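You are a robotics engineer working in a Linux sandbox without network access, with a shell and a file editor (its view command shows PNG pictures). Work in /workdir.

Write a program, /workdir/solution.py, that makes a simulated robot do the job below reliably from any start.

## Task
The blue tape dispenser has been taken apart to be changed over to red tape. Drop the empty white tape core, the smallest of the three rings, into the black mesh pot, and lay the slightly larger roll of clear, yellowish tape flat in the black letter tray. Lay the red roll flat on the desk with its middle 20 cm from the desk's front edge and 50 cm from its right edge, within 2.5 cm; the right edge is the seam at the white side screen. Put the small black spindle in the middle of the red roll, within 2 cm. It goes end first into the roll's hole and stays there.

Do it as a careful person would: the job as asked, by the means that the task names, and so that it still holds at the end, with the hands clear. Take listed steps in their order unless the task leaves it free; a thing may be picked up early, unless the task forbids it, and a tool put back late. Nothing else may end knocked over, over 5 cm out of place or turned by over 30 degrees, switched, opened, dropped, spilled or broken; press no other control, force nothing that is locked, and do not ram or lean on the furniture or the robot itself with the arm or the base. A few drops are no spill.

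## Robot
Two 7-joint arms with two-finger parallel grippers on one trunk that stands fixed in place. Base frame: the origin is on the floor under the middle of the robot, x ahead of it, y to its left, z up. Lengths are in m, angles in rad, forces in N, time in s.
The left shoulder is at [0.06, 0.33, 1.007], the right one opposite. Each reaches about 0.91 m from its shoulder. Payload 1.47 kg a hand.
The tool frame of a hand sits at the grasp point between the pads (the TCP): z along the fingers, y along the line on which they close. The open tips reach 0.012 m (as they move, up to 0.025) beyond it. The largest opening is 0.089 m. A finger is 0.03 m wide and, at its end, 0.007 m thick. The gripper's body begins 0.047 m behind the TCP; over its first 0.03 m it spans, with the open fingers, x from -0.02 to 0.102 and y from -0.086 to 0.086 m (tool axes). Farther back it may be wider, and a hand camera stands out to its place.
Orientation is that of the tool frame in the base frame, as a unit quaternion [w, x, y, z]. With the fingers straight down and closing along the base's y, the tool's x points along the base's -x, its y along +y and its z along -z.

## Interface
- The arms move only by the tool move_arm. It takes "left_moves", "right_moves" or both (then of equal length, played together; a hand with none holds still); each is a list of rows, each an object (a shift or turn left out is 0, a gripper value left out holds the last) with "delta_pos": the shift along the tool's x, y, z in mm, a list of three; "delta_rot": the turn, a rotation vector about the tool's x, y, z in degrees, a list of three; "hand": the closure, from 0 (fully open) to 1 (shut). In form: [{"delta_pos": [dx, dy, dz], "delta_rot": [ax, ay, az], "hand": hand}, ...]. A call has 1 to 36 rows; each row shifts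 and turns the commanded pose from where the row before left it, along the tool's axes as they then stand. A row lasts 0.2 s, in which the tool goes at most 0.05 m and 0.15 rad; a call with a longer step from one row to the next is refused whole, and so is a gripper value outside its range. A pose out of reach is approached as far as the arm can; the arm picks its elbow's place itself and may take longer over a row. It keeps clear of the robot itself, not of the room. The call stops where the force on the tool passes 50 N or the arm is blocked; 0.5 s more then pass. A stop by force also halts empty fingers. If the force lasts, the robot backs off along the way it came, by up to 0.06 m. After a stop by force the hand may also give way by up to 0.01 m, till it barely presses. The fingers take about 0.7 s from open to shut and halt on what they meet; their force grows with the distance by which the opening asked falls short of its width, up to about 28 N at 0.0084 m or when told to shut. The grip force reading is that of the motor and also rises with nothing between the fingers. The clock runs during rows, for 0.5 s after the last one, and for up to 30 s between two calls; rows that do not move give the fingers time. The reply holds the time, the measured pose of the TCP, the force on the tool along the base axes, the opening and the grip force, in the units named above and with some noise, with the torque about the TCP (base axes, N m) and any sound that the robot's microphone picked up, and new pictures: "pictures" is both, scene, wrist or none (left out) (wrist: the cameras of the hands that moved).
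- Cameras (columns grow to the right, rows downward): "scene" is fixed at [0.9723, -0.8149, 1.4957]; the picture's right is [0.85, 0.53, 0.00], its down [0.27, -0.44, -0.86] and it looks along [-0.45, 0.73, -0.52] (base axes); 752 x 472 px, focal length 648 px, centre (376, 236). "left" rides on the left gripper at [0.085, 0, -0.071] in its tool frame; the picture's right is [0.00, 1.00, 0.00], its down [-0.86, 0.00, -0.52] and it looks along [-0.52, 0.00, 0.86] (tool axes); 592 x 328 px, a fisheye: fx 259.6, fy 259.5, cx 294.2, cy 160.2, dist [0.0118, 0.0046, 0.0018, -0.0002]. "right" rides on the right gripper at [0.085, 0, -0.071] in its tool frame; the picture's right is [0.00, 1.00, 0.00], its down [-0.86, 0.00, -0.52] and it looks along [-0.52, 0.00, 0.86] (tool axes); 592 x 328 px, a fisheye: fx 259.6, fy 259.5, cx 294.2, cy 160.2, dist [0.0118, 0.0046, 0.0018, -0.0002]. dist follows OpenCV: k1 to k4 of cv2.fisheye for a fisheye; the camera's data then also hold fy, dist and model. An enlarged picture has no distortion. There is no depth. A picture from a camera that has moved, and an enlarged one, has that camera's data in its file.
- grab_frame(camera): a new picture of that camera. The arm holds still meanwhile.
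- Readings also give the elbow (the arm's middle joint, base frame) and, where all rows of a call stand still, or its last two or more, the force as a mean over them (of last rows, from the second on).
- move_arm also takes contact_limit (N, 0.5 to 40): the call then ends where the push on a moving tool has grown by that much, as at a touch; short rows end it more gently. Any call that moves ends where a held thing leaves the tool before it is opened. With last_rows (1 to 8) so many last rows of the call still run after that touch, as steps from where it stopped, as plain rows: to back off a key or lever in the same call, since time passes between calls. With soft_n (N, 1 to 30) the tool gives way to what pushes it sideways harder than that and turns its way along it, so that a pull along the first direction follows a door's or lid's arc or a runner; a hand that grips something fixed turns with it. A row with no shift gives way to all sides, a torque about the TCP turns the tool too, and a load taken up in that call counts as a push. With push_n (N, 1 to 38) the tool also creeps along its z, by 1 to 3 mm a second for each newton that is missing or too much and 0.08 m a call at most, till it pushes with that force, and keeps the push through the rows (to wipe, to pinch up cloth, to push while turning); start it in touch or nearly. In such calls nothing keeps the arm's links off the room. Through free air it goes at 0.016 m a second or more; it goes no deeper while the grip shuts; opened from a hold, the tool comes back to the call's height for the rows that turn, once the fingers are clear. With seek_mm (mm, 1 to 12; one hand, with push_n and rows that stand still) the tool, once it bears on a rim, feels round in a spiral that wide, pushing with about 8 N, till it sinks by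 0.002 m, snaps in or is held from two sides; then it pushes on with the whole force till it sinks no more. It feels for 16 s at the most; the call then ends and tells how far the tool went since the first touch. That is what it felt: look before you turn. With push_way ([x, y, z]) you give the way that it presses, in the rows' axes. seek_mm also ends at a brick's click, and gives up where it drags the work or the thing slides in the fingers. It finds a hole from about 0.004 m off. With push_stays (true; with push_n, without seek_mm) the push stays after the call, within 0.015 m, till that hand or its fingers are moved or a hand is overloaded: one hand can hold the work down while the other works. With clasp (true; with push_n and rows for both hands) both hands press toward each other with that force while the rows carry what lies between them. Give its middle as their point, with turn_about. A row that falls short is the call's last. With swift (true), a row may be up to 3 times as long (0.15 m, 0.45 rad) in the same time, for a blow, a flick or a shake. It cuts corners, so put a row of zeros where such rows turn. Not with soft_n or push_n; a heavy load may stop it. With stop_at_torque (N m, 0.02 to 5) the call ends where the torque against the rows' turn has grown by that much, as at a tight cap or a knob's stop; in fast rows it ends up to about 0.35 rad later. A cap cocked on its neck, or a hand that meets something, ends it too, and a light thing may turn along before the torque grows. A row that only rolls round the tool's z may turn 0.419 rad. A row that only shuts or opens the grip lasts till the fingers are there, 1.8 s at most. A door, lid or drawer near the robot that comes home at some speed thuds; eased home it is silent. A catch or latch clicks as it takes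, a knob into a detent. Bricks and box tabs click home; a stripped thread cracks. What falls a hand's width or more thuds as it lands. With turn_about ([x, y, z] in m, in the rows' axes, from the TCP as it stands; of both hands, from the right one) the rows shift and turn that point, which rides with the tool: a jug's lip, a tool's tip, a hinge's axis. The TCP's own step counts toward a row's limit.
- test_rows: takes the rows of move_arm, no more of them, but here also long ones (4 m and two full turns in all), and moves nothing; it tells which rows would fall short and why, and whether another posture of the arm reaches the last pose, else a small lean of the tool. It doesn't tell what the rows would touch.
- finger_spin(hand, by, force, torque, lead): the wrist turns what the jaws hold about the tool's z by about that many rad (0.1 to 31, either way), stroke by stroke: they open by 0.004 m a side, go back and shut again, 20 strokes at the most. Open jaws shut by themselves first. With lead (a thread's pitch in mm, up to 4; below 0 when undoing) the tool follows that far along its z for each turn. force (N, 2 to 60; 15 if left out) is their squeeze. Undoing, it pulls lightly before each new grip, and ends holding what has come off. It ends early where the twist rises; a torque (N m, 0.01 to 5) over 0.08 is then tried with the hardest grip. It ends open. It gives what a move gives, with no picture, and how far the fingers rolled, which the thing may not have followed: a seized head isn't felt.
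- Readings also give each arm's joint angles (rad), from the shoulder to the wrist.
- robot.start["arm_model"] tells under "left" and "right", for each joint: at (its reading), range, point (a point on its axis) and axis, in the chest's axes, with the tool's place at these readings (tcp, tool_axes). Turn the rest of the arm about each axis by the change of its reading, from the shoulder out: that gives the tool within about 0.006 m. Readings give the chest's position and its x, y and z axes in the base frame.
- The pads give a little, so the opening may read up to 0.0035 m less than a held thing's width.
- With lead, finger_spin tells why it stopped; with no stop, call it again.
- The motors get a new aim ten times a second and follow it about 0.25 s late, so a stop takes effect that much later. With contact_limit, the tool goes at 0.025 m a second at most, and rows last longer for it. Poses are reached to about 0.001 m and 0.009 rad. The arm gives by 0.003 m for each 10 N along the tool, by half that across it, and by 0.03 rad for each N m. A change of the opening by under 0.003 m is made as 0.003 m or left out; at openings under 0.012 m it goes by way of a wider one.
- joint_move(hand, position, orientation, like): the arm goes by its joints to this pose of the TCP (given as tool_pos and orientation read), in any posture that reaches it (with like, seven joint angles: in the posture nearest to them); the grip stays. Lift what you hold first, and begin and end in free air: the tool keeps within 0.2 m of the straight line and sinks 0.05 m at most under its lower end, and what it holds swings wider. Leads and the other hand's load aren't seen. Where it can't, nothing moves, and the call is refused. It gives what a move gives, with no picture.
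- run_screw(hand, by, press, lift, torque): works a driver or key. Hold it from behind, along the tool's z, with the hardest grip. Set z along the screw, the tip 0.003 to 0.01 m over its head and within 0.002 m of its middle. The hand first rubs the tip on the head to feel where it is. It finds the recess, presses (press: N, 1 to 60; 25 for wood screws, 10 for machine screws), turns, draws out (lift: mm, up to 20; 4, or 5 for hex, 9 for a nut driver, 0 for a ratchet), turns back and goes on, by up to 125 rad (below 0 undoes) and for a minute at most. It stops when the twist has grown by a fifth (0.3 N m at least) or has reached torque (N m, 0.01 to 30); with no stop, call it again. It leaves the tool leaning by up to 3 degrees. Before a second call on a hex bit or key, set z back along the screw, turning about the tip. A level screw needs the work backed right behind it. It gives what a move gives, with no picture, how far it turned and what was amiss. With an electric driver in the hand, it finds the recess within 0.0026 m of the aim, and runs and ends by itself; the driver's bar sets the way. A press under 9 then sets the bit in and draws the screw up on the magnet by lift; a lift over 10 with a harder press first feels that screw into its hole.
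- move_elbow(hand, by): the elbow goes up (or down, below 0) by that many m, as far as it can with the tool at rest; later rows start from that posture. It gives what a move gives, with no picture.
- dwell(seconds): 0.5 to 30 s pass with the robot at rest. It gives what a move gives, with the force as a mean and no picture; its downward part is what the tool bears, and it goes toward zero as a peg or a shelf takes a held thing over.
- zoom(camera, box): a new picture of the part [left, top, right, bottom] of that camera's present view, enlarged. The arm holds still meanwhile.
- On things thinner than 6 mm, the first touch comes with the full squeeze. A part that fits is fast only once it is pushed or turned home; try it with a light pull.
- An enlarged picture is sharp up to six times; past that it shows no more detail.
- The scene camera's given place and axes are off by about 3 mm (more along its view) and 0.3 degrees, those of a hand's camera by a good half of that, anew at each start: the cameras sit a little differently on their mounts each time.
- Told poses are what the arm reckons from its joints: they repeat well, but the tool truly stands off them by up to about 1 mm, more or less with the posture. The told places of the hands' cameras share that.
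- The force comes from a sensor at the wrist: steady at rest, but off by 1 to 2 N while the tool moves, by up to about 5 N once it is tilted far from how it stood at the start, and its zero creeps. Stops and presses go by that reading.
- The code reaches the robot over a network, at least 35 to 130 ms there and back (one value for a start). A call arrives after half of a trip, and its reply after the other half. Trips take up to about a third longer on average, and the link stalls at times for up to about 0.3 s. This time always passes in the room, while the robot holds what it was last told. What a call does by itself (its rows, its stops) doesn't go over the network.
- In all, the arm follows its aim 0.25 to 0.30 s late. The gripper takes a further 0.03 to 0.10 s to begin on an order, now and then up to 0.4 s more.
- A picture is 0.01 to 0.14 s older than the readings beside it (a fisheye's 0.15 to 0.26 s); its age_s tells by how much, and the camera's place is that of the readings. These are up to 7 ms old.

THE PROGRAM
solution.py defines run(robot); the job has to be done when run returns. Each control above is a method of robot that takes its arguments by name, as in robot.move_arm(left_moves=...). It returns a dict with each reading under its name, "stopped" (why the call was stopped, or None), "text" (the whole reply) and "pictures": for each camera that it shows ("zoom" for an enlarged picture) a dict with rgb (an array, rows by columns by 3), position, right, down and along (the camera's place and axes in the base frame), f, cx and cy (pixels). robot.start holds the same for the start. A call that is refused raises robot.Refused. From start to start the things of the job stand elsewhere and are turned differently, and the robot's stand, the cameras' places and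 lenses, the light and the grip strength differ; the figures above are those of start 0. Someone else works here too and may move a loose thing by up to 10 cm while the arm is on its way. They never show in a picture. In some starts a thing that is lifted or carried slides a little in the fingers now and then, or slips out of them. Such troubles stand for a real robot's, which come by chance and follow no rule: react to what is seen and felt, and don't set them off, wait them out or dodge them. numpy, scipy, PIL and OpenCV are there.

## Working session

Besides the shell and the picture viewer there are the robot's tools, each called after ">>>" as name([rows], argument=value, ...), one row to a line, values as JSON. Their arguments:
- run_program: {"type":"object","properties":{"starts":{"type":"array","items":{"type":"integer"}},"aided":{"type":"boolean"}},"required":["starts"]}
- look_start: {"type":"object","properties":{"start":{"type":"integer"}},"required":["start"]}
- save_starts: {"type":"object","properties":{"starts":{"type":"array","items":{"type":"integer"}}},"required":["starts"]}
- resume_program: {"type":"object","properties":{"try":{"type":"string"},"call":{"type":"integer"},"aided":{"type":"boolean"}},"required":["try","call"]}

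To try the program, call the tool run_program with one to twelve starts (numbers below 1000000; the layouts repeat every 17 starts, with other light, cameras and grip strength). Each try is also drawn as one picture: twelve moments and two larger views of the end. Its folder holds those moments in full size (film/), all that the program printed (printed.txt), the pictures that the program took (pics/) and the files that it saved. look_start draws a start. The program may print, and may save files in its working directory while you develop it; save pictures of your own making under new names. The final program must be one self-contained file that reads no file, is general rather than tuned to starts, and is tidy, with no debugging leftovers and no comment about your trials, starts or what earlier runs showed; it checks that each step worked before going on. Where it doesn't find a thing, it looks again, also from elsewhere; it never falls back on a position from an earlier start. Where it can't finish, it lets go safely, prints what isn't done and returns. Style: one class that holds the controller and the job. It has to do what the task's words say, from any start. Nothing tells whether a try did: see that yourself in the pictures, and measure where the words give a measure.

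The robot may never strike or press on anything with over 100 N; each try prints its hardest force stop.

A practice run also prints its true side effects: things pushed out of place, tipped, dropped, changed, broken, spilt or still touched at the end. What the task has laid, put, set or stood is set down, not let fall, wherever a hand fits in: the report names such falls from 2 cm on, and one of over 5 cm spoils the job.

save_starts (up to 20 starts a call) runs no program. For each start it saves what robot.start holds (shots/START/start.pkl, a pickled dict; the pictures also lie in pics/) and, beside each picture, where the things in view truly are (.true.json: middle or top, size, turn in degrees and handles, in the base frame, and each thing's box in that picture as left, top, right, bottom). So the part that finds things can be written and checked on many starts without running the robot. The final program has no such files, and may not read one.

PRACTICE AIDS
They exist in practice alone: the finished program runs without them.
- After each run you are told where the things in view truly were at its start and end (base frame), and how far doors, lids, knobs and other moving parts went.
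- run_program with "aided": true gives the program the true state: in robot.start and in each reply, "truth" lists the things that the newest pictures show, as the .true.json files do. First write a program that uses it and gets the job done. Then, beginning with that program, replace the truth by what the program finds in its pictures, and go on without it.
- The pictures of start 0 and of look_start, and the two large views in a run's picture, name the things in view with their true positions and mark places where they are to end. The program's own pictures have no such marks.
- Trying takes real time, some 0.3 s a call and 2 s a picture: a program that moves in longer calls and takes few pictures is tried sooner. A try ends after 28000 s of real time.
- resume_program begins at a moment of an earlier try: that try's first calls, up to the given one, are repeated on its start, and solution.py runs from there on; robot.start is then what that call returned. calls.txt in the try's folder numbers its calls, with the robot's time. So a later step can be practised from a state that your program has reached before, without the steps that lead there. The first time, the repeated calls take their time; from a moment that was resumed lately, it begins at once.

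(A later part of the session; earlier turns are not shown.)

>>> run_program(starts=[6000,6001,6002,6003,6004,6005,6006,6007,6008,6009,6010,6011])

```text
start 6000: the program ran to its end; ended at 247 s after 142 calls; force stops 0; side effects: none; picture: runs/018_start6000/film.png
truly, at the start (base frame, m): empty tape core middle [0.458, -0.047, 0.756], turned -162.0 degrees; pen pot middle [0.57, 0.295, 0.799], turned 141.0 degrees; clear tape roll middle [0.801, -0.072, 0.756], turned -90.0 degrees; letter tray middle [0.559, -0.305, 0.782], turned -96.0 degrees; red marking tape middle [0.746, 0.247, 0.756], turned 5.0 degrees; middle desk top [0.69, 0.08, 0.75], turned -90.0 degrees; tape spindle middle [0.476, 0.082, 0.765], turned 34.0 degrees
truly, at the end (base frame, m): empty tape core middle [0.569, 0.296, 0.76], turned -119.0 degrees; pen pot middle [0.57, 0.295, 0.799], turned 141.0 degrees; clear tape roll middle [0.56, -0.304, 0.76], turned -106.0 degrees; letter tray middle [0.559, -0.305, 0.782], turned -96.0 degrees; red marking tape middle [0.603, 0.04, 0.756], turned -16.0 degrees; middle desk top [0.69, 0.08, 0.75], turned -90.0 degrees; tape spindle middle [0.603, 0.039, 0.765], turned 26.0 degrees; stapler arm middle [0.531, -0.651, 0.791], turned to -0.0 degrees (shut 0.0, open 9.0); eraser middle [0.54, 0.48, 0.756], turned -90.0 degrees; stapler middle [0.53, -0.65, 0.766], turned -20.0 degrees
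truly, parts that move: stapler arm turns from 0 (shut) to 9 (open) degrees: -0 at the start, -0 to -0 on the way, -0 at the end; front right aerial turns from 0 (shut) to -75 (open) degrees: -16.2 at the start, -16.2 to -16.2 on the way, -16.2 at the end; pairing button slides from 0 (shut) to 2 (open) mm: -0 at the start, -0 to -0 on the way, -0 at the end; wi-fi button slides from 0 (shut) to 2 (open) mm: -0 at the start, -0 to -0 on the way, -0 at the end; router power button slides from 0 (shut) to 2 (open) mm: -0 at the start, -0 to -0 on the way, -0 at the end; right aerial turns from 0 (shut) to -75 (open) degrees: -5.1 at the start, -5.1 to -5.1 on the way, -5.1 at the end; tape end slides from 0 (shut) to 90 (open) mm: 0 at the start, 0 to 0 on the way, 0 at the end; cable flap turns from 0 (shut) to 100 (open) degrees: 27 at the start, 27 to 27 on the way, 27 at the end
All four steps are done.

start 6001: the program ran to its end; ended at 258 s after 144 calls; force stops 0; side effects: none; picture: runs/018_start6001/film.png
truly, at the start (base frame, m): empty tape core middle [0.672, -0.045, 0.756], turned -118.0 degrees; pen pot middle [0.558, 0.278, 0.799], turned -166.0 degrees; clear tape roll middle [0.801, -0.072, 0.756], turned -90.0 degrees; letter tray middle [0.6, -0.261, 0.782], turned 177.0 degrees; red marking tape middle [0.426, 0.13, 0.756], turned 119.0 degrees; middle desk top [0.69, 0.08, 0.75], turned -90.0 degrees; tape spindle middle [0.512, 0.033, 0.765], turned 94.0 degrees
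truly, at the end (base frame, m): empty tape core middle [0.556, 0.278, 0.76], turned -50.0 degrees; pen pot middle [0.558, 0.278, 0.799], turned -166.0 degrees; clear tape roll middle [0.602, -0.26, 0.76], turned -106.0 degrees; letter tray middle [0.6, -0.261, 0.782], turned 177.0 degrees; red marking tape middle [0.6, 0.039, 0.756], turned 116.0 degrees; middle desk top [0.69, 0.08, 0.75], turned -90.0 degrees; tape spindle middle [0.6, 0.039, 0.765], turned 89.0 degrees; stapler arm middle [0.531, -0.65, 0.791], turned to -0.0 degrees (shut 0.0, open 9.0); eraser middle [0.54, 0.48, 0.756], turned -90.0 degrees; stapler middle [0.53, -0.65, 0.766], turned -20.0 degrees
truly, parts that move: stapler arm turns from 0 (shut) to 9 (open) degrees: -0 at the start, -0 to -0 on the way, -0 at the end; front right aerial turns from 0 (shut) to -75 (open) degrees: -16.2 at the start, -16.2 to -16.2 on the way, -16.2 at the end; pairing button slides from 0 (shut) to 2 (open) mm: -0 at the start, -0 to -0 on the way, -0 at the end; wi-fi button slides from 0 (shut) to 2 (open) mm: -0 at the start, -0 to -0 on the way, -0 at the end; router power button slides from 0 (shut) to 2 (open) mm: -0 at the start, -0 to -0 on the way, -0 at the end; right aerial turns from 0 (shut) to -75 (open) degrees: -5.1 at the start, -5.1 to -5.1 on the way, -5.1 at the end; cable flap turns from 0 (shut) to 100 (open) degrees: 27 at the start, 27 to 27 on the way, 27 at the end; tape end slides from 0 (shut) to 90 (open) mm: 0 at the start, 0 to 0 on the way, 0 at the end
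All four steps are done.

start 6002: the program ran to its end; ended at 257 s after 142 calls; force stops 0; side effects: none; picture: runs/018_start6002/film.png
truly, at the start (base frame, m): empty tape core middle [0.637, -0.012, 0.756], turned -167.0 degrees; pen pot middle [0.477, 0.254, 0.799], turned 171.0 degrees; clear tape roll middle [0.801, -0.122, 0.756], turned -90.0 degrees; letter tray middle [0.539, -0.343, 0.782], turned 20.0 degrees; red marking tape middle [0.727, 0.137, 0.756], turned -128.0 degrees; middle desk top [0.69, 0.03, 0.75], turned -90.0 degrees; tape spindle middle [0.523, 0.178, 0.765], turned 48.0 degrees
truly, at the end (base frame, m): empty tape core middle [0.478, 0.255, 0.76], turned -145.0 degrees; pen pot middle [0.477, 0.254, 0.799], turned 171.0 degrees; clear tape roll middle [0.538, -0.341, 0.76], turned -107.0 degrees; letter tray middle [0.539, -0.343, 0.782], turned 20.0 degrees; red marking tape middle [0.602, -0.012, 0.756], turned -143.0 degrees; middle desk top [0.69, 0.03, 0.75], turned -90.0 degrees; tape spindle middle [0.602, -0.012, 0.765], turned 83.0 degrees; stapler arm middle [0.531, -0.701, 0.791], turned to -0.0 degrees (shut 0.0, open 9.0); eraser middle [0.54, 0.43, 0.756], turned -90.0 degrees; stapler middle [0.53, -0.7, 0.766], turned -20.0 degrees
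truly, parts that move: stapler arm turns from 0 (shut) to 9 (open) degrees: -0 at the start, -0 to -0 on the way, -0 at the end; front right aerial turns from 0 (shut) to -75 (open) degrees: -16.2 at the start, -16.2 to -16.2 on the way, -16.2 at the end; wi-fi button slides from 0 (shut) to 2 (open) mm: -0 at the start, -0 to -0 on the way, -0 at the end; pairing button slides from 0 (shut) to 2 (open) mm: -0 at the start, -0 to -0 on the way, -0 at the end; router power button slides from 0 (shut) to 2 (open) mm: -0 at the start, -0 to -0 on the way, -0 at the end; right aerial turns from 0 (shut) to -75 (open) degrees: -5.1 at the start, -5.1 to -5.1 on the way, -5.1 at the end; tape end slides from 0 (shut) to 90 (open) mm: 0 at the start, 0 to 0 on the way, 0 at the end; cable flap turns from 0 (shut) to 100 (open) degrees: 27 at the start, 27 to 27 on the way, 27 at the end
All four steps are done.

start 6003: the program ran to its end; ended at 246 s after 142 calls; force stops 0; side effects: none; picture: runs/018_start6003/film.png
truly, at the start (base frame, m): empty tape core middle [0.696, -0.011, 0.756], turned 91.0 degrees; pen pot middle [0.598, 0.441, 0.799], turned -67.0 degrees; clear tape roll middle [0.751, -0.072, 0.756], turned -90.0 degrees; letter tray middle [0.458, -0.238, 0.782], turned 4.0 degrees; red marking tape middle [0.558, 0.21, 0.756], turned 141.0 degrees; middle desk top [0.64, 0.08, 0.75], turned -90.0 degrees; tape spindle middle [0.621, 0.103, 0.765], turned -16.0 degrees; eraser middle [0.49, 0.48, 0.756], turned -90.0 degrees
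truly, at the end (base frame, m): empty tape core middle [0.597, 0.442, 0.76], turned 126.0 degrees; pen pot middle [0.598, 0.441, 0.799], turned -67.0 degrees; clear tape roll middle [0.458, -0.236, 0.76], turned -97.0 degrees; letter tray middle [0.458, -0.238, 0.782], turned 4.0 degrees; red marking tape middle [0.553, 0.04, 0.756], turned 124.0 degrees; middle desk top [0.64, 0.08, 0.75], turned -90.0 degrees; tape spindle middle [0.553, 0.04, 0.765], turned -45.0 degrees; stapler arm middle [0.481, -0.651, 0.791], turned to -0.0 degrees (shut 0.0, open 9.0); eraser middle [0.49, 0.48, 0.756], turned -90.0 degrees; stapler middle [0.48, -0.65, 0.766], turned -20.0 degrees; highlighter middle [0.64, -0.65, 0.759], turned -10.0 degrees
truly, parts that move: stapler arm turns from 0 (shut) to 9 (open) degrees: -0 at the start, -0 to -0 on the way, -0 at the end; front right aerial turns from 0 (shut) to -75 (open) degrees: -16.2 at the start, -16.2 to -16.2 on the way, -16.2 at the end; pairing button slides from 0 (shut) to 2 (open) mm: -0 at the start, -0 to -0 on the way, -0 at the end; wi-fi button slides from 0 (shut) to 2 (open) mm: -0 at the start, -0 to -0 on the way, -0 at the end; right aerial turns from 0 (shut) to -75 (open) degrees: -5.1 at the start, -5.1 to -5.1 on the way, -5.1 at the end; router power button slides from 0 (shut) to 2 (open) mm: -0 at the start, -0 to -0 on the way, -0 at the end; left aerial turns from 0 (shut) to -75 (open) degrees: -11.8 at the start, -11.8 to -11.8 on the way, -11.8 at the end; tape end slides from 0 (shut) to 90 (open) mm: 0 at the start, 0 to 0 on the way, 0 at the end
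All four steps are done.

start 6004: the program ran to its end; ended at 256 s after 143 calls; force stops 0; side effects: none; picture: runs/018_start6004/film.png
truly, at the start (base frame, m): empty tape core middle [0.728, 0.085, 0.756], turned -21.0 degrees; pen pot middle [0.686, 0.48, 0.799], turned -129.0 degrees; clear tape roll middle [0.801, -0.022, 0.756], turned -90.0 degrees; letter tray middle [0.537, -0.161, 0.782], turned -16.0 degrees; red marking tape middle [0.682, 0.384, 0.756], turned -2.0 degrees; middle desk top [0.69, 0.13, 0.75], turned -90.0 degrees; tape spindle middle [0.497, 0.125, 0.765], turned 120.0 degrees
truly, at the end (base frame, m): empty tape core middle [0.685, 0.478, 0.76], turned -12.0 degrees; pen pot middle [0.686, 0.48, 0.799], turned -129.0 degrees; clear tape roll middle [0.539, -0.16, 0.76], turned -113.0 degrees; letter tray middle [0.537, -0.161, 0.782], turned -16.0 degrees; red marking tape middle [0.603, 0.09, 0.756], turned -110.0 degrees; middle desk top [0.69, 0.13, 0.75], turned -90.0 degrees; tape spindle middle [0.603, 0.09, 0.765], turned 101.0 degrees; stapler arm middle [0.531, -0.6, 0.791], turned to -0.0 degrees (shut 0.0, open 9.0); eraser middle [0.54, 0.53, 0.756], turned -90.0 degrees; stapler middle [0.53, -0.6, 0.766], turned -20.0 degrees
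truly, parts that move: stapler arm turns from 0 (shut) to 9 (open) degrees: -0 at the start, -0 to -0 on the way, -0 at the end; front right aerial turns from 0 (shut) to -75 (open) degrees: -16.2 at the start, -16.2 to -16.2 on the way, -16.2 at the end; pairing button slides from 0 (shut) to 2 (open) mm: -0 at the start, -0 to -0 on the way, -0 at the end; wi-fi button slides from 0 (shut) to 2 (open) mm: -0 at the start, -0 to -0 on the way, -0 at the end; right aerial turns from 0 (shut) to -75 (open) degrees: -5.1 at the start, -5.1 to -5.1 on the way, -5.1 at the end; router power button slides from 0 (shut) to 2 (open) mm: -0 at the start, -0 to -0 on the way, -0 at the end; tape end slides from 0 (shut) to 90 (open) mm: 0 at the start, 0 to 0 on the way, 0 at the end; cable flap turns from 0 (shut) to 100 (open) degrees: 27 at the start, 27 to 27 on the way, 27 at the end
All four steps are done.

start 6005: the program ran to its end; ended at 258 s after 140 calls; force stops 0; side effects: none; picture: runs/018_start6005/film.png
truly, at the start (base frame, m): empty tape core middle [0.654, 0.096, 0.756], turned 98.0 degrees; pen pot middle [0.715, 0.454, 0.799], turned 45.0 degrees; clear tape roll middle [0.801, -0.072, 0.756], turned -90.0 degrees; letter tray middle [0.585, -0.286, 0.782], turned 81.0 degrees; red marking tape middle [0.509, -0.018, 0.756], turned 179.0 degrees; middle desk top [0.69, 0.08, 0.75], turned -90.0 degrees; tape spindle middle [0.47, 0.1, 0.765], turned 17.0 degrees
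truly, at the end (base frame, m): empty tape core middle [0.714, 0.454, 0.76], turned 128.0 degrees; pen pot middle [0.715, 0.454, 0.799], turned 45.0 degrees; clear tape roll middle [0.584, -0.286, 0.76], turned -108.0 degrees; letter tray middle [0.585, -0.286, 0.782], turned 81.0 degrees; red marking tape middle [0.6, 0.04, 0.756], turned -171.0 degrees; middle desk top [0.69, 0.08, 0.75], turned -90.0 degrees; tape spindle middle [0.6, 0.04, 0.765], turned 28.0 degrees; stapler arm middle [0.531, -0.651, 0.791], turned to -0.0 degrees (shut 0.0, open 9.0); eraser middle [0.54, 0.48, 0.756], turned -90.0 degrees; stapler middle [0.53, -0.65, 0.766], turned -20.0 degrees
truly, parts that move: stapler arm turns from 0 (shut) to 9 (open) degrees: -0 at the start, -0 to -0 on the way, -0 at the end; front right aerial turns from 0 (shut) to -75 (open) degrees: -16.2 at the start, -16.2 to -16.2 on the way, -16.2 at the end; pairing button slides from 0 (shut) to 2 (open) mm: -0 at the start, -0 to -0 on the way, -0 at the end; wi-fi button slides from 0 (shut) to 2 (open) mm: -0 at the start, -0 to -0 on the way, -0 at the end; router power button slides from 0 (shut) to 2 (open) mm: -0 at the start, -0 to -0 on the way, -0 at the end; right aerial turns from 0 (shut) to -75 (open) degrees: -5.1 at the start, -5.1 to -5.1 on the way, -5.1 at the end; cable flap turns from 0 (shut) to 100 (open) degrees: 27 at the start, 27 to 27 on the way, 27 at the end; tape end slides from 0 (shut) to 90 (open) mm: 0 at the start, 0 to 0 on the way, 0 at the end
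All four steps are done.

start 6006: the program ran to its end; ended at 260 s after 143 calls; force stops 0; side effects: none; picture: runs/018_start6006/film.png
truly, at the start (base frame, m): empty tape core middle [0.51, 0.15, 0.756], turned 137.0 degrees; pen pot middle [0.491, 0.25, 0.799], turned 126.0 degrees; clear tape roll middle [0.801, -0.072, 0.756], turned -90.0 degrees; letter tray middle [0.548, -0.308, 0.782], turned 155.0 degrees; red marking tape middle [0.475, -0.014, 0.756], turned 111.0 degrees; middle desk top [0.69, 0.08, 0.75], turned -90.0 degrees; tape spindle middle [0.616, -0.064, 0.765], turned 35.0 degrees
truly, at the end (base frame, m): empty tape core middle [0.491, 0.251, 0.76], turned 168.0 degrees; pen pot middle [0.491, 0.25, 0.799], turned 126.0 degrees; clear tape roll middle [0.549, -0.308, 0.76], turned -107.0 degrees; letter tray middle [0.548, -0.308, 0.782], turned 155.0 degrees; red marking tape middle [0.601, 0.04, 0.756], turned 113.0 degrees; middle desk top [0.69, 0.08, 0.75], turned -90.0 degrees; tape spindle middle [0.601, 0.04, 0.765], turned 34.0 degrees; stapler arm middle [0.531, -0.65, 0.791], turned to -0.0 degrees (shut 0.0, open 9.0); eraser middle [0.54, 0.48, 0.756], turned -90.0 degrees; stapler middle [0.53, -0.65, 0.766], turned -20.0 degrees
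truly, parts that move: stapler arm turns from 0 (shut) to 9 (open) degrees: -0 at the start, -0 to -0 on the way, -0 at the end; front right aerial turns from 0 (shut) to -75 (open) degrees: -16.2 at the start, -16.2 to -16.2 on the way, -16.2 at the end; pairing button slides from 0 (shut) to 2 (open) mm: -0 at the start, -0 to -0 on the way, -0 at the end; wi-fi button slides from 0 (shut) to 2 (open) mm: -0 at the start, -0 to -0 on the way, -0 at the end; router power button slides from 0 (shut) to 2 (open) mm: -0 at the start, -0 to -0 on the way, -0 at the end; right aerial turns from 0 (shut) to -75 (open) degrees: -5.1 at the start, -5.1 to -5.1 on the way, -5.1 at the end; tape end slides from 0 (shut) to 90 (open) mm: 0 at the start, 0 to 0 on the way, 0 at the end; cable flap turns from 0 (shut) to 100 (open) degrees: 27 at the start, 27 to 27 on the way, 27 at the end
All four steps are done.

start 6007: the program ran to its end; ended at 251 s after 142 calls; force stops 0; side effects: none; picture: runs/018_start6007/film.png
truly, at the start (base frame, m): empty tape core middle [0.452, -0.001, 0.756], turned -4.0 degrees; pen pot middle [0.751, 0.505, 0.799], turned 15.0 degrees; clear tape roll middle [0.801, -0.072, 0.756], turned -90.0 degrees; letter tray middle [0.567, -0.313, 0.782], turned -80.0 degrees; red marking tape middle [0.704, 0.023, 0.756], turned 103.0 degrees; middle desk top [0.69, 0.08, 0.75], turned -90.0 degrees; tape spindle middle [0.689, 0.127, 0.765], turned -72.0 degrees
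truly, at the end (base frame, m): empty tape core middle [0.751, 0.502, 0.76], turned 61.0 degrees; pen pot middle [0.751, 0.505, 0.799], turned 15.0 degrees; clear tape roll middle [0.562, -0.312, 0.76], turned -97.0 degrees; letter tray middle [0.567, -0.313, 0.782], turned -80.0 degrees; red marking tape middle [0.602, 0.04, 0.756], turned 100.0 degrees; middle desk top [0.69, 0.08, 0.75], turned -90.0 degrees; tape spindle middle [0.602, 0.04, 0.765], turned -93.0 degrees; stapler arm middle [0.531, -0.651, 0.791], turned to -0.0 degrees (shut 0.0, open 9.0); eraser middle [0.54, 0.48, 0.756], turned -90.0 degrees; stapler middle [0.53, -0.65, 0.766], turned -20.0 degrees
truly, parts that move: stapler arm turns from 0 (shut) to 9 (open) degrees: -0 at the start, -0 to -0 on the way, -0 at the end; front right aerial turns from 0 (shut) to -75 (open) degrees: -16.2 at the start, -16.2 to -16.2 on the way, -16.2 at the end; pairing button slides from 0 (shut) to 2 (open) mm: -0 at the start, -0 to -0 on the way, -0 at the end; wi-fi button slides from 0 (shut) to 2 (open) mm: -0 at the start, -0 to -0 on the way, -0 at the end; router power button slides from 0 (shut) to 2 (open) mm: -0 at the start, -0 to -0 on the way, -0 at the end; right aerial turns from 0 (shut) to -75 (open) degrees: -5.1 at the start, -5.1 to -5.1 on the way, -5.1 at the end; cable flap turns from 0 (shut) to 100 (open) degrees: 27 at the start, 27 to 27 on the way, 27 at the end; tape end slides from 0 (shut) to 90 (open) mm: 0 at the start, 0 to 0 on the way, -0 at the end
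All four steps are done.

start 6008: the program ran to its end; ended at 254 s after 143 calls; force stops 0; side effects: none; picture: runs/018_start6008/film.png
truly, at the start (base frame, m): empty tape core middle [0.503, -0.067, 0.756], turned -167.0 degrees; pen pot middle [0.665, 0.16, 0.799], turned 150.0 degrees; clear tape roll middle [0.801, -0.122, 0.756], turned -90.0 degrees; letter tray middle [0.64, -0.3, 0.782], turned -90.0 degrees; red marking tape middle [0.538, 0.183, 0.756], turned 2.0 degrees; middle desk top [0.69, 0.03, 0.75], turned -90.0 degrees; tape spindle middle [0.738, -0.025, 0.765], turned -133.0 degrees
truly, at the end (base frame, m): empty tape core middle [0.663, 0.162, 0.76], turned -150.0 degrees; pen pot middle [0.665, 0.16, 0.799], turned 151.0 degrees; clear tape roll middle [0.641, -0.299, 0.76], turned -43.0 degrees; letter tray middle [0.64, -0.3, 0.782], turned -90.0 degrees; red marking tape middle [0.603, -0.007, 0.756], turned 28.0 degrees; middle desk top [0.69, 0.03, 0.75], turned -90.0 degrees; tape spindle middle [0.603, -0.007, 0.765], turned -107.0 degrees; eraser middle [0.54, 0.43, 0.756], turned -90.0 degrees; stapler arm middle [0.531, -0.7, 0.791], turned to -0.0 degrees (shut 0.0, open 9.0); stapler middle [0.53, -0.7, 0.766], turned -20.0 degrees
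truly, parts that move: stapler arm turns from 0 (shut) to 9 (open) degrees: -0 at the start, -0 to -0 on the way, -0 at the end; front right aerial turns from 0 (shut) to -75 (open) degrees: -16.2 at the start, -16.2 to -16.2 on the way, -16.2 at the end; wi-fi button slides from 0 (shut) to 2 (open) mm: -0 at the start, -0 to -0 on the way, -0 at the end; pairing button slides from 0 (shut) to 2 (open) mm: -0 at the start, -0 to -0 on the way, -0 at the end; router power button slides from 0 (shut) to 2 (open) mm: -0 at the start, -0 to -0 on the way, -0 at the end; right aerial turns from 0 (shut) to -75 (open) degrees: -5.1 at the start, -5.1 to -5.1 on the way, -5.1 at the end; tape end slides from 0 (shut) to 90 (open) mm: 0 at the start, 0 to 0 on the way, 0 at the end; cable flap turns from 0 (shut) to 100 (open) degrees: 27 at the start, 27 to 27 on the way, 27 at the end
All four steps are done.

start 6009: the program ran to its end; ended at 262 s after 145 calls; force stops 0; side effects: none; picture: runs/018_start6009/film.png
truly, at the start (base frame, m): empty tape core middle [0.55, 0.026, 0.756], turned -112.0 degrees; pen pot middle [0.443, 0.292, 0.799], turned 41.0 degrees; clear tape roll middle [0.801, -0.072, 0.756], turned -90.0 degrees; letter tray middle [0.57, -0.247, 0.782], turned -177.0 degrees; red marking tape middle [0.554, 0.398, 0.756], turned -7.0 degrees; middle desk top [0.69, 0.08, 0.75], turned -90.0 degrees; tape spindle middle [0.646, 0.254, 0.765], turned 161.0 degrees
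truly, at the end (base frame, m): empty tape core middle [0.444, 0.295, 0.76], turned -87.0 degrees; pen pot middle [0.443, 0.292, 0.799], turned 41.0 degrees; clear tape roll middle [0.567, -0.245, 0.76], turned -107.0 degrees; letter tray middle [0.57, -0.247, 0.782], turned -177.0 degrees; red marking tape middle [0.601, 0.039, 0.756], turned -42.0 degrees; middle desk top [0.69, 0.08, 0.75], turned -90.0 degrees; tape spindle middle [0.601, 0.039, 0.765], turned 150.0 degrees; stapler arm middle [0.531, -0.65, 0.791], turned to -0.0 degrees (shut 0.0, open 9.0); eraser middle [0.54, 0.48, 0.756], turned -90.0 degrees; stapler middle [0.53, -0.65, 0.766], turned -20.0 degrees
truly, parts that move: stapler arm turns from 0 (shut) to 9 (open) degrees: -0 at the start, -0 to -0 on the way, -0 at the end; front right aerial turns from 0 (shut) to -75 (open) degrees: -16.2 at the start, -16.2 to -16.2 on the way, -16.2 at the end; pairing button slides from 0 (shut) to 2 (open) mm: -0 at the start, -0 to -0 on the way, -0 at the end; wi-fi button slides from 0 (shut) to 2 (open) mm: -0 at the start, -0 to -0 on the way, -0 at the end; router power button slides from 0 (shut) to 2 (open) mm: -0 at the start, -0 to -0 on the way, -0 at the end; right aerial turns from 0 (shut) to -75 (open) degrees: -5.1 at the start, -5.1 to -5.1 on the way, -5.1 at the end; cable flap turns from 0 (shut) to 100 (open) degrees: 27 at the start, 27 to 27 on the way, 27 at the end; tape end slides from 0 (shut) to 90 (open) mm: 0 at the start, 0 to 0 on the way, 0 at the end
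All four steps are done.

start 6010: the program ran to its end; ended at 277 s after 147 calls; force stops 0; side effects: none; picture: runs/018_start6010/film.png
truly, at the start (base frame, m): empty tape core middle [0.376, -0.219, 0.756], turned 1.0 degrees; pen pot middle [0.595, 0.237, 0.799], turned -35.0 degrees; clear tape roll middle [0.751, -0.122, 0.756], turned -90.0 degrees; letter tray middle [0.546, -0.333, 0.782], turned 0.0 degrees; red marking tape middle [0.552, 0.134, 0.756], turned -90.0 degrees; middle desk top [0.64, 0.03, 0.75], turned -90.0 degrees; tape spindle middle [0.595, 0.041, 0.765], turned 158.0 degrees
truly, at the end (base frame, m): empty tape core middle [0.596, 0.236, 0.76], turned 179.0 degrees; pen pot middle [0.595, 0.237, 0.799], turned -35.0 degrees; clear tape roll middle [0.543, -0.331, 0.76], turned -107.0 degrees; letter tray middle [0.546, -0.333, 0.782], turned 0.0 degrees; red marking tape middle [0.555, -0.008, 0.756], turned -153.0 degrees; middle desk top [0.64, 0.03, 0.75], turned -90.0 degrees; tape spindle middle [0.555, -0.008, 0.765], turned 146.0 degrees; eraser middle [0.49, 0.43, 0.756], turned -90.0 degrees; stapler arm middle [0.481, -0.701, 0.791], turned to -0.0 degrees (shut 0.0, open 9.0); stapler middle [0.48, -0.7, 0.766], turned -20.0 degrees
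truly, parts that move: stapler arm turns from 0 (shut) to 9 (open) degrees: -0 at the start, -0 to -0 on the way, -0 at the end; front right aerial turns from 0 (shut) to -75 (open) degrees: -16.2 at the start, -16.2 to -16.2 on the way, -16.2 at the end; wi-fi button slides from 0 (shut) to 2 (open) mm: -0 at the start, -0 to -0 on the way, -0 at the end; pairing button slides from 0 (shut) to 2 (open) mm: -0 at the start, -0 to -0 on the way, -0 at the end; router power button slides from 0 (shut) to 2 (open) mm: -0 at the start, -0 to -0 on the way, -0 at the end; right aerial turns from 0 (shut) to -75 (open) degrees: -5.1 at the start, -5.1 to -5.1 on the way, -5.1 at the end; left aerial turns from 0 (shut) to -75 (open) degrees: -11.8 at the start, -11.8 to -11.8 on the way, -11.8 at the end; front left aerial turns from 0 (shut) to 75 (open) degrees: 63.7 at the start, 63.7 to 63.7 on the way, 63.7 at the end
All four steps are done.

start 6011: the program ran to its end; ended at 256 s after 144 calls; force stops 0; side effects: none; picture: runs/018_start6011/film.png
truly, at the start (base frame, m): empty tape core middle [0.449, 0.214, 0.756], turned 78.0 degrees; pen pot middle [0.653, 0.582, 0.799], turned -14.0 degrees; clear tape roll middle [0.801, -0.022, 0.756], turned -90.0 degrees; letter tray middle [0.574, -0.167, 0.782], turned -178.0 degrees; red marking tape middle [0.68, 0.341, 0.756], turned -46.0 degrees; middle desk top [0.69, 0.13, 0.75], turned -90.0 degrees; tape spindle middle [0.68, 0.153, 0.765], turned 14.0 degrees; eraser middle [0.54, 0.53, 0.756], turned -90.0 degrees
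truly, at the end (base frame, m): empty tape core middle [0.653, 0.585, 0.76], turned 44.0 degrees; pen pot middle [0.653, 0.582, 0.799], turned -14.0 degrees; clear tape roll middle [0.565, -0.166, 0.76], turned -117.0 degrees; letter tray middle [0.574, -0.167, 0.782], turned -178.0 degrees; red marking tape middle [0.604, 0.091, 0.756], turned -94.0 degrees; middle desk top [0.69, 0.13, 0.75], turned -90.0 degrees; tape spindle middle [0.604, 0.091, 0.765], turned 0.0 degrees; stapler arm middle [0.531, -0.601, 0.791], turned to -0.0 degrees (shut 0.0, open 9.0); eraser middle [0.54, 0.53, 0.756], turned -90.0 degrees; stapler middle [0.53, -0.6, 0.766], turned -20.0 degrees
truly, parts that move: stapler arm turns from 0 (shut) to 9 (open) degrees: -0 at the start, -0 to -0 on the way, -0 at the end; front right aerial turns from 0 (shut) to -75 (open) degrees: -16.2 at the start, -16.2 to -16.2 on the way, -16.2 at the end; pairing button slides from 0 (shut) to 2 (open) mm: -0 at the start, -0 to -0 on the way, -0 at the end; wi-fi button slides from 0 (shut) to 2 (open) mm: -0 at the start, -0 to -0 on the way, -0 at the end; right aerial turns from 0 (shut) to -75 (open) degrees: -5.1 at the start, -5.1 to -5.1 on the way, -5.1 at the end; router power button slides from 0 (shut) to 2 (open) mm: -0 at the start, -0 to -0 on the way, -0 at the end; tape end slides from 0 (shut) to 90 (open) mm: 0 at the start, 0 to 0 on the way, 0 at the end; front left aerial turns from 0 (shut) to 75 (open) degrees: 63.7 at the start, 63.7 to 63.7 on the way, 63.7 at the end
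All four steps are done.
```

View /workdir/runs/018_start6010/film.png

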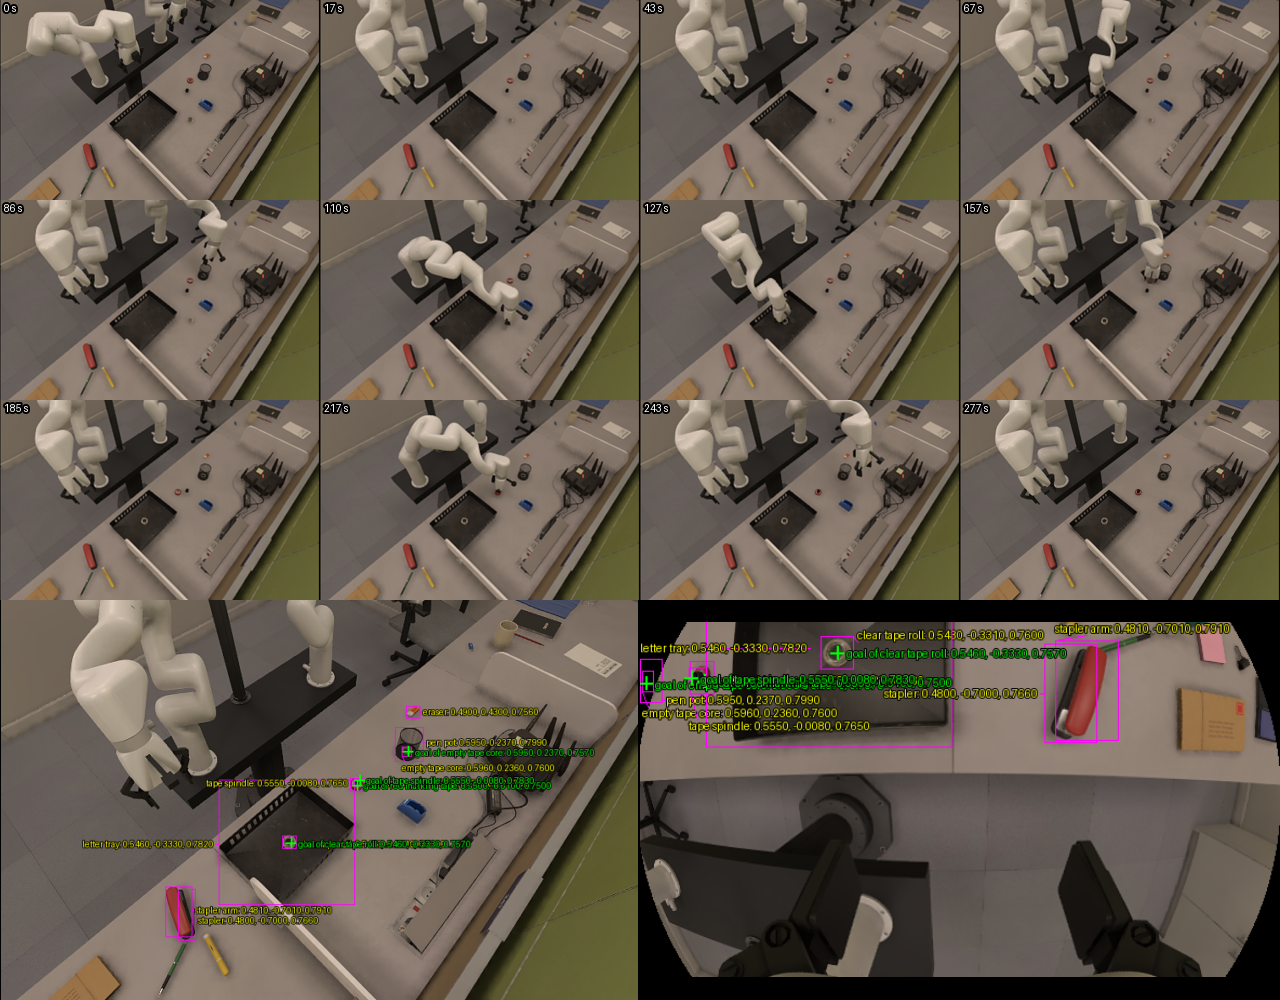

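>>> run_program(starts=[6012,6013,6014,6015,6016])

```text
start 6012: the program ran to its end; ended at 242 s after 142 calls; force stops 0; side effects: none; picture: runs/019_start6012/film.png
truly, at the start (base frame, m): empty tape core middle [0.444, 0.195, 0.756], turned -91.0 degrees; pen pot middle [0.564, 0.335, 0.799], turned 17.0 degrees; clear tape roll middle [0.801, -0.022, 0.756], turned -90.0 degrees; letter tray middle [0.64, -0.2, 0.782], turned -90.0 degrees; red marking tape middle [0.492, 0.063, 0.756], turned 35.0 degrees; middle desk top [0.69, 0.13, 0.75], turned -90.0 degrees; tape spindle middle [0.739, 0.199, 0.765], turned -14.0 degrees
truly, at the end (base frame, m): empty tape core middle [0.564, 0.336, 0.76], turned -71.0 degrees; pen pot middle [0.564, 0.335, 0.799], turned 17.0 degrees; clear tape roll middle [0.643, -0.197, 0.76], turned -60.0 degrees; letter tray middle [0.64, -0.2, 0.782], turned -90.0 degrees; red marking tape middle [0.603, 0.089, 0.756], turned 44.0 degrees; middle desk top [0.69, 0.13, 0.75], turned -90.0 degrees; tape spindle middle [0.603, 0.089, 0.765], turned -27.0 degrees; stapler arm middle [0.531, -0.601, 0.791], turned to -0.0 degrees (shut 0.0, open 9.0); eraser middle [0.54, 0.53, 0.756], turned -90.0 degrees; stapler middle [0.53, -0.6, 0.766], turned -20.0 degrees
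truly, parts that move: stapler arm turns from 0 (shut) to 9 (open) degrees: -0 at the start, -0 to -0 on the way, -0 at the end; front right aerial turns from 0 (shut) to -75 (open) degrees: -16.2 at the start, -16.2 to -16.2 on the way, -16.2 at the end; pairing button slides from 0 (shut) to 2 (open) mm: -0 at the start, -0 to -0 on the way, -0 at the end; wi-fi button slides from 0 (shut) to 2 (open) mm: -0 at the start, -0 to -0 on the way, -0 at the end; right aerial turns from 0 (shut) to -75 (open) degrees: -5.1 at the start, -5.1 to -5.1 on the way, -5.1 at the end; router power button slides from 0 (shut) to 2 (open) mm: -0 at the start, -0 to -0 on the way, -0 at the end; tape end slides from 0 (shut) to 90 (open) mm: 0 at the start, 0 to 0 on the way, -0 at the end; cable flap turns from 0 (shut) to 100 (open) degrees: 27 at the start, 27 to 27 on the way, 27 at the end
All four steps are done.

start 6013: the program ran to its end; ended at 252 s after 140 calls; force stops 0; side effects: none; picture: runs/019_start6013/film.png
truly, at the start (base frame, m): empty tape core middle [0.426, 0.094, 0.756], turned -155.0 degrees; pen pot middle [0.681, 0.56, 0.799], turned -43.0 degrees; clear tape roll middle [0.751, -0.022, 0.756], turned -90.0 degrees; letter tray middle [0.485, -0.186, 0.782], turned 85.0 degrees; red marking tape middle [0.471, 0.166, 0.756], turned 94.0 degrees; middle desk top [0.64, 0.13, 0.75], turned -90.0 degrees; tape spindle middle [0.607, 0.066, 0.765], turned 4.0 degrees; eraser middle [0.49, 0.53, 0.756], turned -90.0 degrees
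truly, at the end (base frame, m): empty tape core middle [0.681, 0.56, 0.76], turned -86.0 degrees; pen pot middle [0.681, 0.56, 0.799], turned -43.0 degrees; clear tape roll middle [0.482, -0.185, 0.76], turned -78.0 degrees; letter tray middle [0.485, -0.186, 0.782], turned 85.0 degrees; red marking tape middle [0.549, 0.088, 0.756], turned 90.0 degrees; middle desk top [0.64, 0.13, 0.75], turned -90.0 degrees; tape spindle middle [0.549, 0.088, 0.765], turned 24.0 degrees; stapler arm middle [0.481, -0.601, 0.791], turned to -0.0 degrees (shut 0.0, open 9.0); eraser middle [0.49, 0.53, 0.756], turned -90.0 degrees; stapler middle [0.48, -0.6, 0.766], turned -20.0 degrees; pen middle [0.58, -0.7, 0.755], turned -65.0 degrees; highlighter middle [0.64, -0.6, 0.759], turned -10.0 degrees
truly, parts that move: stapler arm turns from 0 (shut) to 9 (open) degrees: -0 at the start, -0 to -0 on the way, -0 at the end; front right aerial turns from 0 (shut) to -75 (open) degrees: -16.2 at the start, -16.2 to -16.2 on the way, -16.2 at the end; pairing button slides from 0 (shut) to 2 (open) mm: -0 at the start, -0 to -0 on the way, -0 at the end; wi-fi button slides from 0 (shut) to 2 (open) mm: -0 at the start, -0 to -0 on the way, -0 at the end; right aerial turns from 0 (shut) to -75 (open) degrees: -5.1 at the start, -5.1 to -5.1 on the way, -5.1 at the end; router power button slides from 0 (shut) to 2 (open) mm: -0 at the start, -0 to -0 on the way, -0 at the end; tape end slides from 0 (shut) to 90 (open) mm: 0 at the start, 0 to 0 on the way, 0 at the end; cable flap turns from 0 (shut) to 100 (open) degrees: 27 at the start, 27 to 27 on the way, 27 at the end
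All four steps are done.

start 6014: the program ran to its end; ended at 252 s after 143 calls; force stops 0; side effects: none; picture: runs/019_start6014/film.png
truly, at the start (base frame, m): empty tape core middle [0.654, -0.102, 0.756], turned -45.0 degrees; pen pot middle [0.611, 0.159, 0.799], turned -56.0 degrees; clear tape roll middle [0.801, -0.122, 0.756], turned -90.0 degrees; letter tray middle [0.64, -0.3, 0.782], turned -90.0 degrees; red marking tape middle [0.724, 0.285, 0.756], turned 36.0 degrees; middle desk top [0.69, 0.03, 0.75], turned -90.0 degrees; tape spindle middle [0.681, -0.016, 0.765], turned -31.0 degrees
truly, at the end (base frame, m): empty tape core middle [0.61, 0.159, 0.76], turned -10.0 degrees; pen pot middle [0.611, 0.159, 0.799], turned -56.0 degrees; clear tape roll middle [0.641, -0.301, 0.76], turned -43.0 degrees; letter tray middle [0.64, -0.3, 0.782], turned -90.0 degrees; red marking tape middle [0.602, -0.01, 0.756], turned 6.0 degrees; middle desk top [0.69, 0.03, 0.75], turned -90.0 degrees; tape spindle middle [0.602, -0.01, 0.765], turned -34.0 degrees; eraser middle [0.54, 0.43, 0.756], turned -90.0 degrees; stapler arm middle [0.531, -0.701, 0.791], turned to -0.0 degrees (shut 0.0, open 9.0); stapler middle [0.53, -0.7, 0.766], turned -20.0 degrees
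truly, parts that move: stapler arm turns from 0 (shut) to 9 (open) degrees: -0 at the start, -0 to -0 on the way, -0 at the end; front right aerial turns from 0 (shut) to -75 (open) degrees: -16.2 at the start, -16.2 to -16.2 on the way, -16.2 at the end; wi-fi button slides from 0 (shut) to 2 (open) mm: -0 at the start, -0 to -0 on the way, -0 at the end; pairing button slides from 0 (shut) to 2 (open) mm: -0 at the start, -0 to -0 on the way, -0 at the end; router power button slides from 0 (shut) to 2 (open) mm: -0 at the start, -0 to -0 on the way, -0 at the end; right aerial turns from 0 (shut) to -75 (open) degrees: -5.1 at the start, -5.1 to -5.1 on the way, -5.1 at the end; tape end slides from 0 (shut) to 90 (open) mm: 0 at the start, 0 to 0 on the way, -0 at the end; cable flap turns from 0 (shut) to 100 (open) degrees: 27 at the start, 27 to 27 on the way, 27 at the end
All four steps are done.

start 6015: the program ran to its end; ended at 256 s after 143 calls; force stops 0; side effects: none; picture: runs/019_start6015/film.png
truly, at the start (base frame, m): empty tape core middle [0.391, -0.023, 0.756], turned -23.0 degrees; pen pot middle [0.438, 0.204, 0.799], turned -95.0 degrees; clear tape roll middle [0.751, -0.072, 0.756], turned -90.0 degrees; letter tray middle [0.531, -0.26, 0.782], turned 88.0 degrees; red marking tape middle [0.709, 0.211, 0.756], turned -94.0 degrees; middle desk top [0.64, 0.08, 0.75], turned -90.0 degrees; tape spindle middle [0.664, 0.113, 0.765], turned 91.0 degrees
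truly, at the end (base frame, m): empty tape core middle [0.436, 0.204, 0.76], turned -8.0 degrees; pen pot middle [0.438, 0.204, 0.799], turned -95.0 degrees; clear tape roll middle [0.53, -0.26, 0.76], turned -102.0 degrees; letter tray middle [0.531, -0.26, 0.782], turned 88.0 degrees; red marking tape middle [0.553, 0.041, 0.756], turned -115.0 degrees; middle desk top [0.64, 0.08, 0.75], turned -90.0 degrees; tape spindle middle [0.553, 0.041, 0.765], turned 81.0 degrees; stapler arm middle [0.481, -0.651, 0.791], turned to -0.0 degrees (shut 0.0, open 9.0); eraser middle [0.49, 0.48, 0.756], turned -90.0 degrees; stapler middle [0.48, -0.65, 0.766], turned -20.0 degrees; highlighter middle [0.64, -0.65, 0.759], turned -10.0 degrees
truly, parts that move: stapler arm turns from 0 (shut) to 9 (open) degrees: -0 at the start, -0 to -0 on the way, -0 at the end; front right aerial turns from 0 (shut) to -75 (open) degrees: -16.2 at the start, -16.2 to -16.2 on the way, -16.2 at the end; pairing button slides from 0 (shut) to 2 (open) mm: -0 at the start, -0 to -0 on the way, -0 at the end; wi-fi button slides from 0 (shut) to 2 (open) mm: -0 at the start, -0 to -0 on the way, -0 at the end; right aerial turns from 0 (shut) to -75 (open) degrees: -5.1 at the start, -5.1 to -5.1 on the way, -5.1 at the end; router power button slides from 0 (shut) to 2 (open) mm: -0 at the start, -0 to -0 on the way, -0 at the end; left aerial turns from 0 (shut) to -75 (open) degrees: -11.8 at the start, -11.8 to -11.8 on the way, -11.8 at the end; cable flap turns from 0 (shut) to 100 (open) degrees: 27 at the start, 27 to 27 on the way, 27 at the end
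All four steps are done.

start 6016: the program ran to its end; ended at 532 s after 373 calls; force stops 0; side effects: none; picture: runs/019_start6016/film.png
truly, at the start (base frame, m): empty tape core middle [0.475, 0.007, 0.756], turned -82.0 degrees; pen pot middle [0.551, 0.272, 0.799], turned 170.0 degrees; clear tape roll middle [0.801, -0.072, 0.756], turned -90.0 degrees; letter tray middle [0.64, -0.25, 0.782], turned -90.0 degrees; red marking tape middle [0.437, 0.295, 0.756], turned 49.0 degrees; middle desk top [0.69, 0.08, 0.75], turned -90.0 degrees; tape spindle middle [0.43, 0.128, 0.765], turned 122.0 degrees; eraser middle [0.54, 0.48, 0.756], turned -90.0 degrees
truly, at the end (base frame, m): empty tape core middle [0.549, 0.273, 0.76], turned -53.0 degrees; pen pot middle [0.551, 0.272, 0.799], turned 170.0 degrees; clear tape roll middle [0.809, -0.105, 0.756], turned -165.0 degrees; letter tray middle [0.64, -0.25, 0.782], turned -90.0 degrees; red marking tape middle [0.437, 0.295, 0.756], turned 49.0 degrees; middle desk top [0.69, 0.08, 0.75], turned -90.0 degrees; tape spindle middle [0.43, 0.128, 0.765], turned 122.0 degrees; stapler arm middle [0.531, -0.651, 0.791], turned to -0.0 degrees (shut 0.0, open 9.0); eraser middle [0.54, 0.48, 0.756], turned -90.0 degrees; stapler middle [0.53, -0.65, 0.766], turned -20.0 degrees
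truly, parts that move: stapler arm turns from 0 (shut) to 9 (open) degrees: -0 at the start, -0 to -0 on the way, -0 at the end; front right aerial turns from 0 (shut) to -75 (open) degrees: -16.2 at the start, -16.2 to -16.2 on the way, -16.2 at the end; pairing button slides from 0 (shut) to 2 (open) mm: -0 at the start, -0 to -0 on the way, -0 at the end; wi-fi button slides from 0 (shut) to 2 (open) mm: -0 at the start, -0 to -0 on the way, -0 at the end; router power button slides from 0 (shut) to 2 (open) mm: -0 at the start, -0 to -0 on the way, -0 at the end; right aerial turns from 0 (shut) to -75 (open) degrees: -5.1 at the start, -5.1 to -5.1 on the way, -5.1 at the end; cable flap turns from 0 (shut) to 100 (open) degrees: 27 at the start, 27 to 27 on the way, 27 at the end; socket switch turns from -9 (shut) to 9 (open) degrees: 9 at the start, 9 to 9 on the way, 9 at the end
Trouble: the clear roll is not in the hand.
Trouble: there is no way to move the clear roll.
Trouble: there is no way to move the clear roll.
Trouble: there is no way to move the clear roll.
Trouble: there is no way to move the clear roll.
Trouble: there is no way to move the clear roll.
Trouble: there is no way to move the clear roll.
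Trouble: there is no way to move the clear roll.
Trouble: there is no way to move the clear roll.
Trouble: there is no way to move the clear roll.
Trouble: there is no way to move the clear roll.
Trouble: there is no way to move the clear roll.
Not done: lay the clear roll in the tray; lay the red roll in its place; put the spindle into the red roll.
```

View /workdir/runs/019_start6016/film.png

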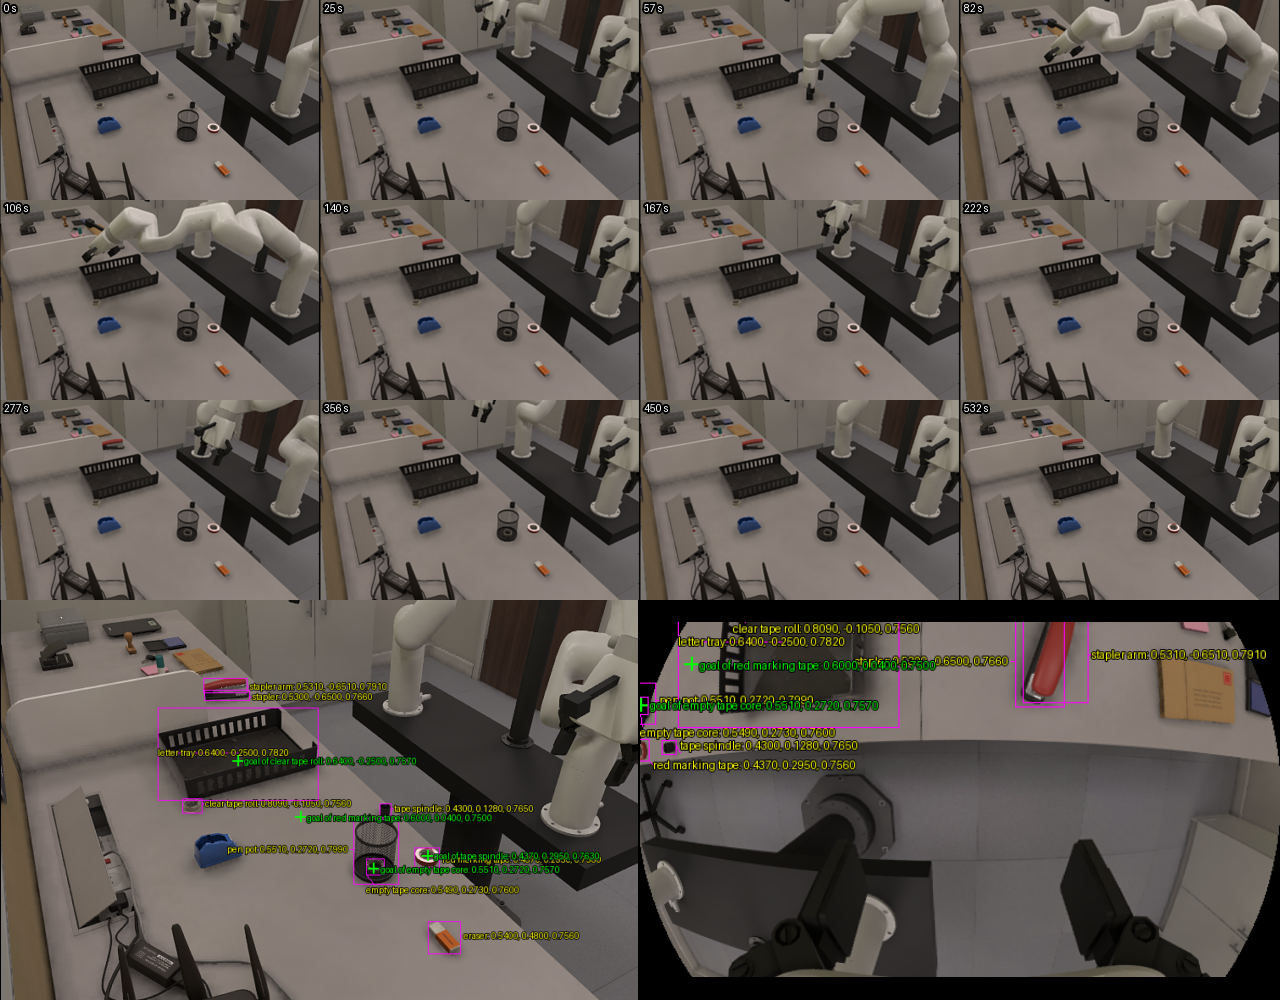

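```bash
cd /workdir; ls runs/019_start6016 runs/019_start6016/pics | head -80; sed -n 40,100p runs/019_start6016/calls.txt | cut -c1-260
```

```text
runs/019_start6016:
calls.txt
film
film.png
pics
printed.txt
solution.py

runs/019_start6016/pics:
000_left.json
000_left.png
000_right.json
000_right.png
000_scene.json
000_scene.png
004_left.json
004_left.png
005_zoom.json
005_zoom.png
007_left.json
007_left.png
008_zoom.json
008_zoom.png
010_left.json
010_left.png
011_zoom.json
011_zoom.png
014_left.json
014_left.png
015_zoom.json
015_zoom.png
018_right.json
018_right.png
019_zoom.json
019_zoom.png
022_right.json
022_right.png
023_zoom.json
023_zoom.png
025_right.json
025_right.png
026_zoom.json
026_zoom.png
029_right.json
029_right.png
030_zoom.json
030_zoom.png
034_zoom.json
034_zoom.png
038_zoom.json
038_zoom.png
042_zoom.json
042_zoom.png
049_left.json
049_left.png
052_left.json
052_left.png
061_zoom.json
061_zoom.png
065_zoom.json
065_zoom.png
069_zoom.json
069_zoom.png
082_left.json
082_left.png
083_zoom.json
083_zoom.png
085_left.json
085_left.png
086_zoom.json
086_zoom.png
089_left.json
089_left.png
090_zoom.json
090_zoom.png
092_left.json
092_left.png
093_zoom.json
093_zoom.png
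097_right.json
40 64.7 s grab_frame
41 66.2 s move_arm
42 69.2 s move_arm
43 69.3 s grab_frame
44 70.4 s move_arm
45 72.8 s move_arm
46 74.1 s move_arm
47 76.1 s move_arm
48 77.3 s move_arm
49 78.7 s joint_move
50 78.8 s zoom
51 81.9 s joint_move
52 84.1 s move_arm
53 84.2 s zoom
54 85.4 s move_arm
55 90.2 s move_arm
56 90.3 s zoom
57 94.2 s move_arm
58 95.4 s move_arm
59 97.0 s move_arm
60 98.5 s move_arm
61 100.9 s move_arm
62 102.9 s move_arm
63 105.1 s move_arm
64 106.3 s move_arm
65 109.1 s joint_move
66 109.2 s grab_frame
67 109.3 s zoom
68 111.5 s joint_move
69 111.5 s grab_frame
70 111.7 s zoom
71 113.9 s joint_move
72 114.0 s grab_frame
73 114.1 s zoom
74 117.0 s joint_move
75 117.0 s grab_frame
76 117.2 s zoom
77 119.8 s joint_move
78 121.2 s joint_move
79 121.2 s grab_frame
80 121.3 s zoom
81 124.2 s joint_move
82 124.3 s grab_frame
83 124.4 s zoom
84 126.0 s joint_move
85 126.1 s grab_frame
86 126.2 s zoom
87 129.1 s joint_move
88 129.2 s grab_frame
89 129.3 s zoom
90 140.0 s joint_move
91 142.2 s joint_move
92 142.3 s zoom
93 146.9 s joint_move
94 147.0 s grab_frame
95 147.1 s zoom
96 149.7 s joint_move
97 149.8 s grab_frame
98 149.9 s zoom
99 152.2 s joint_move
100 152.3 s grab_frame
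```

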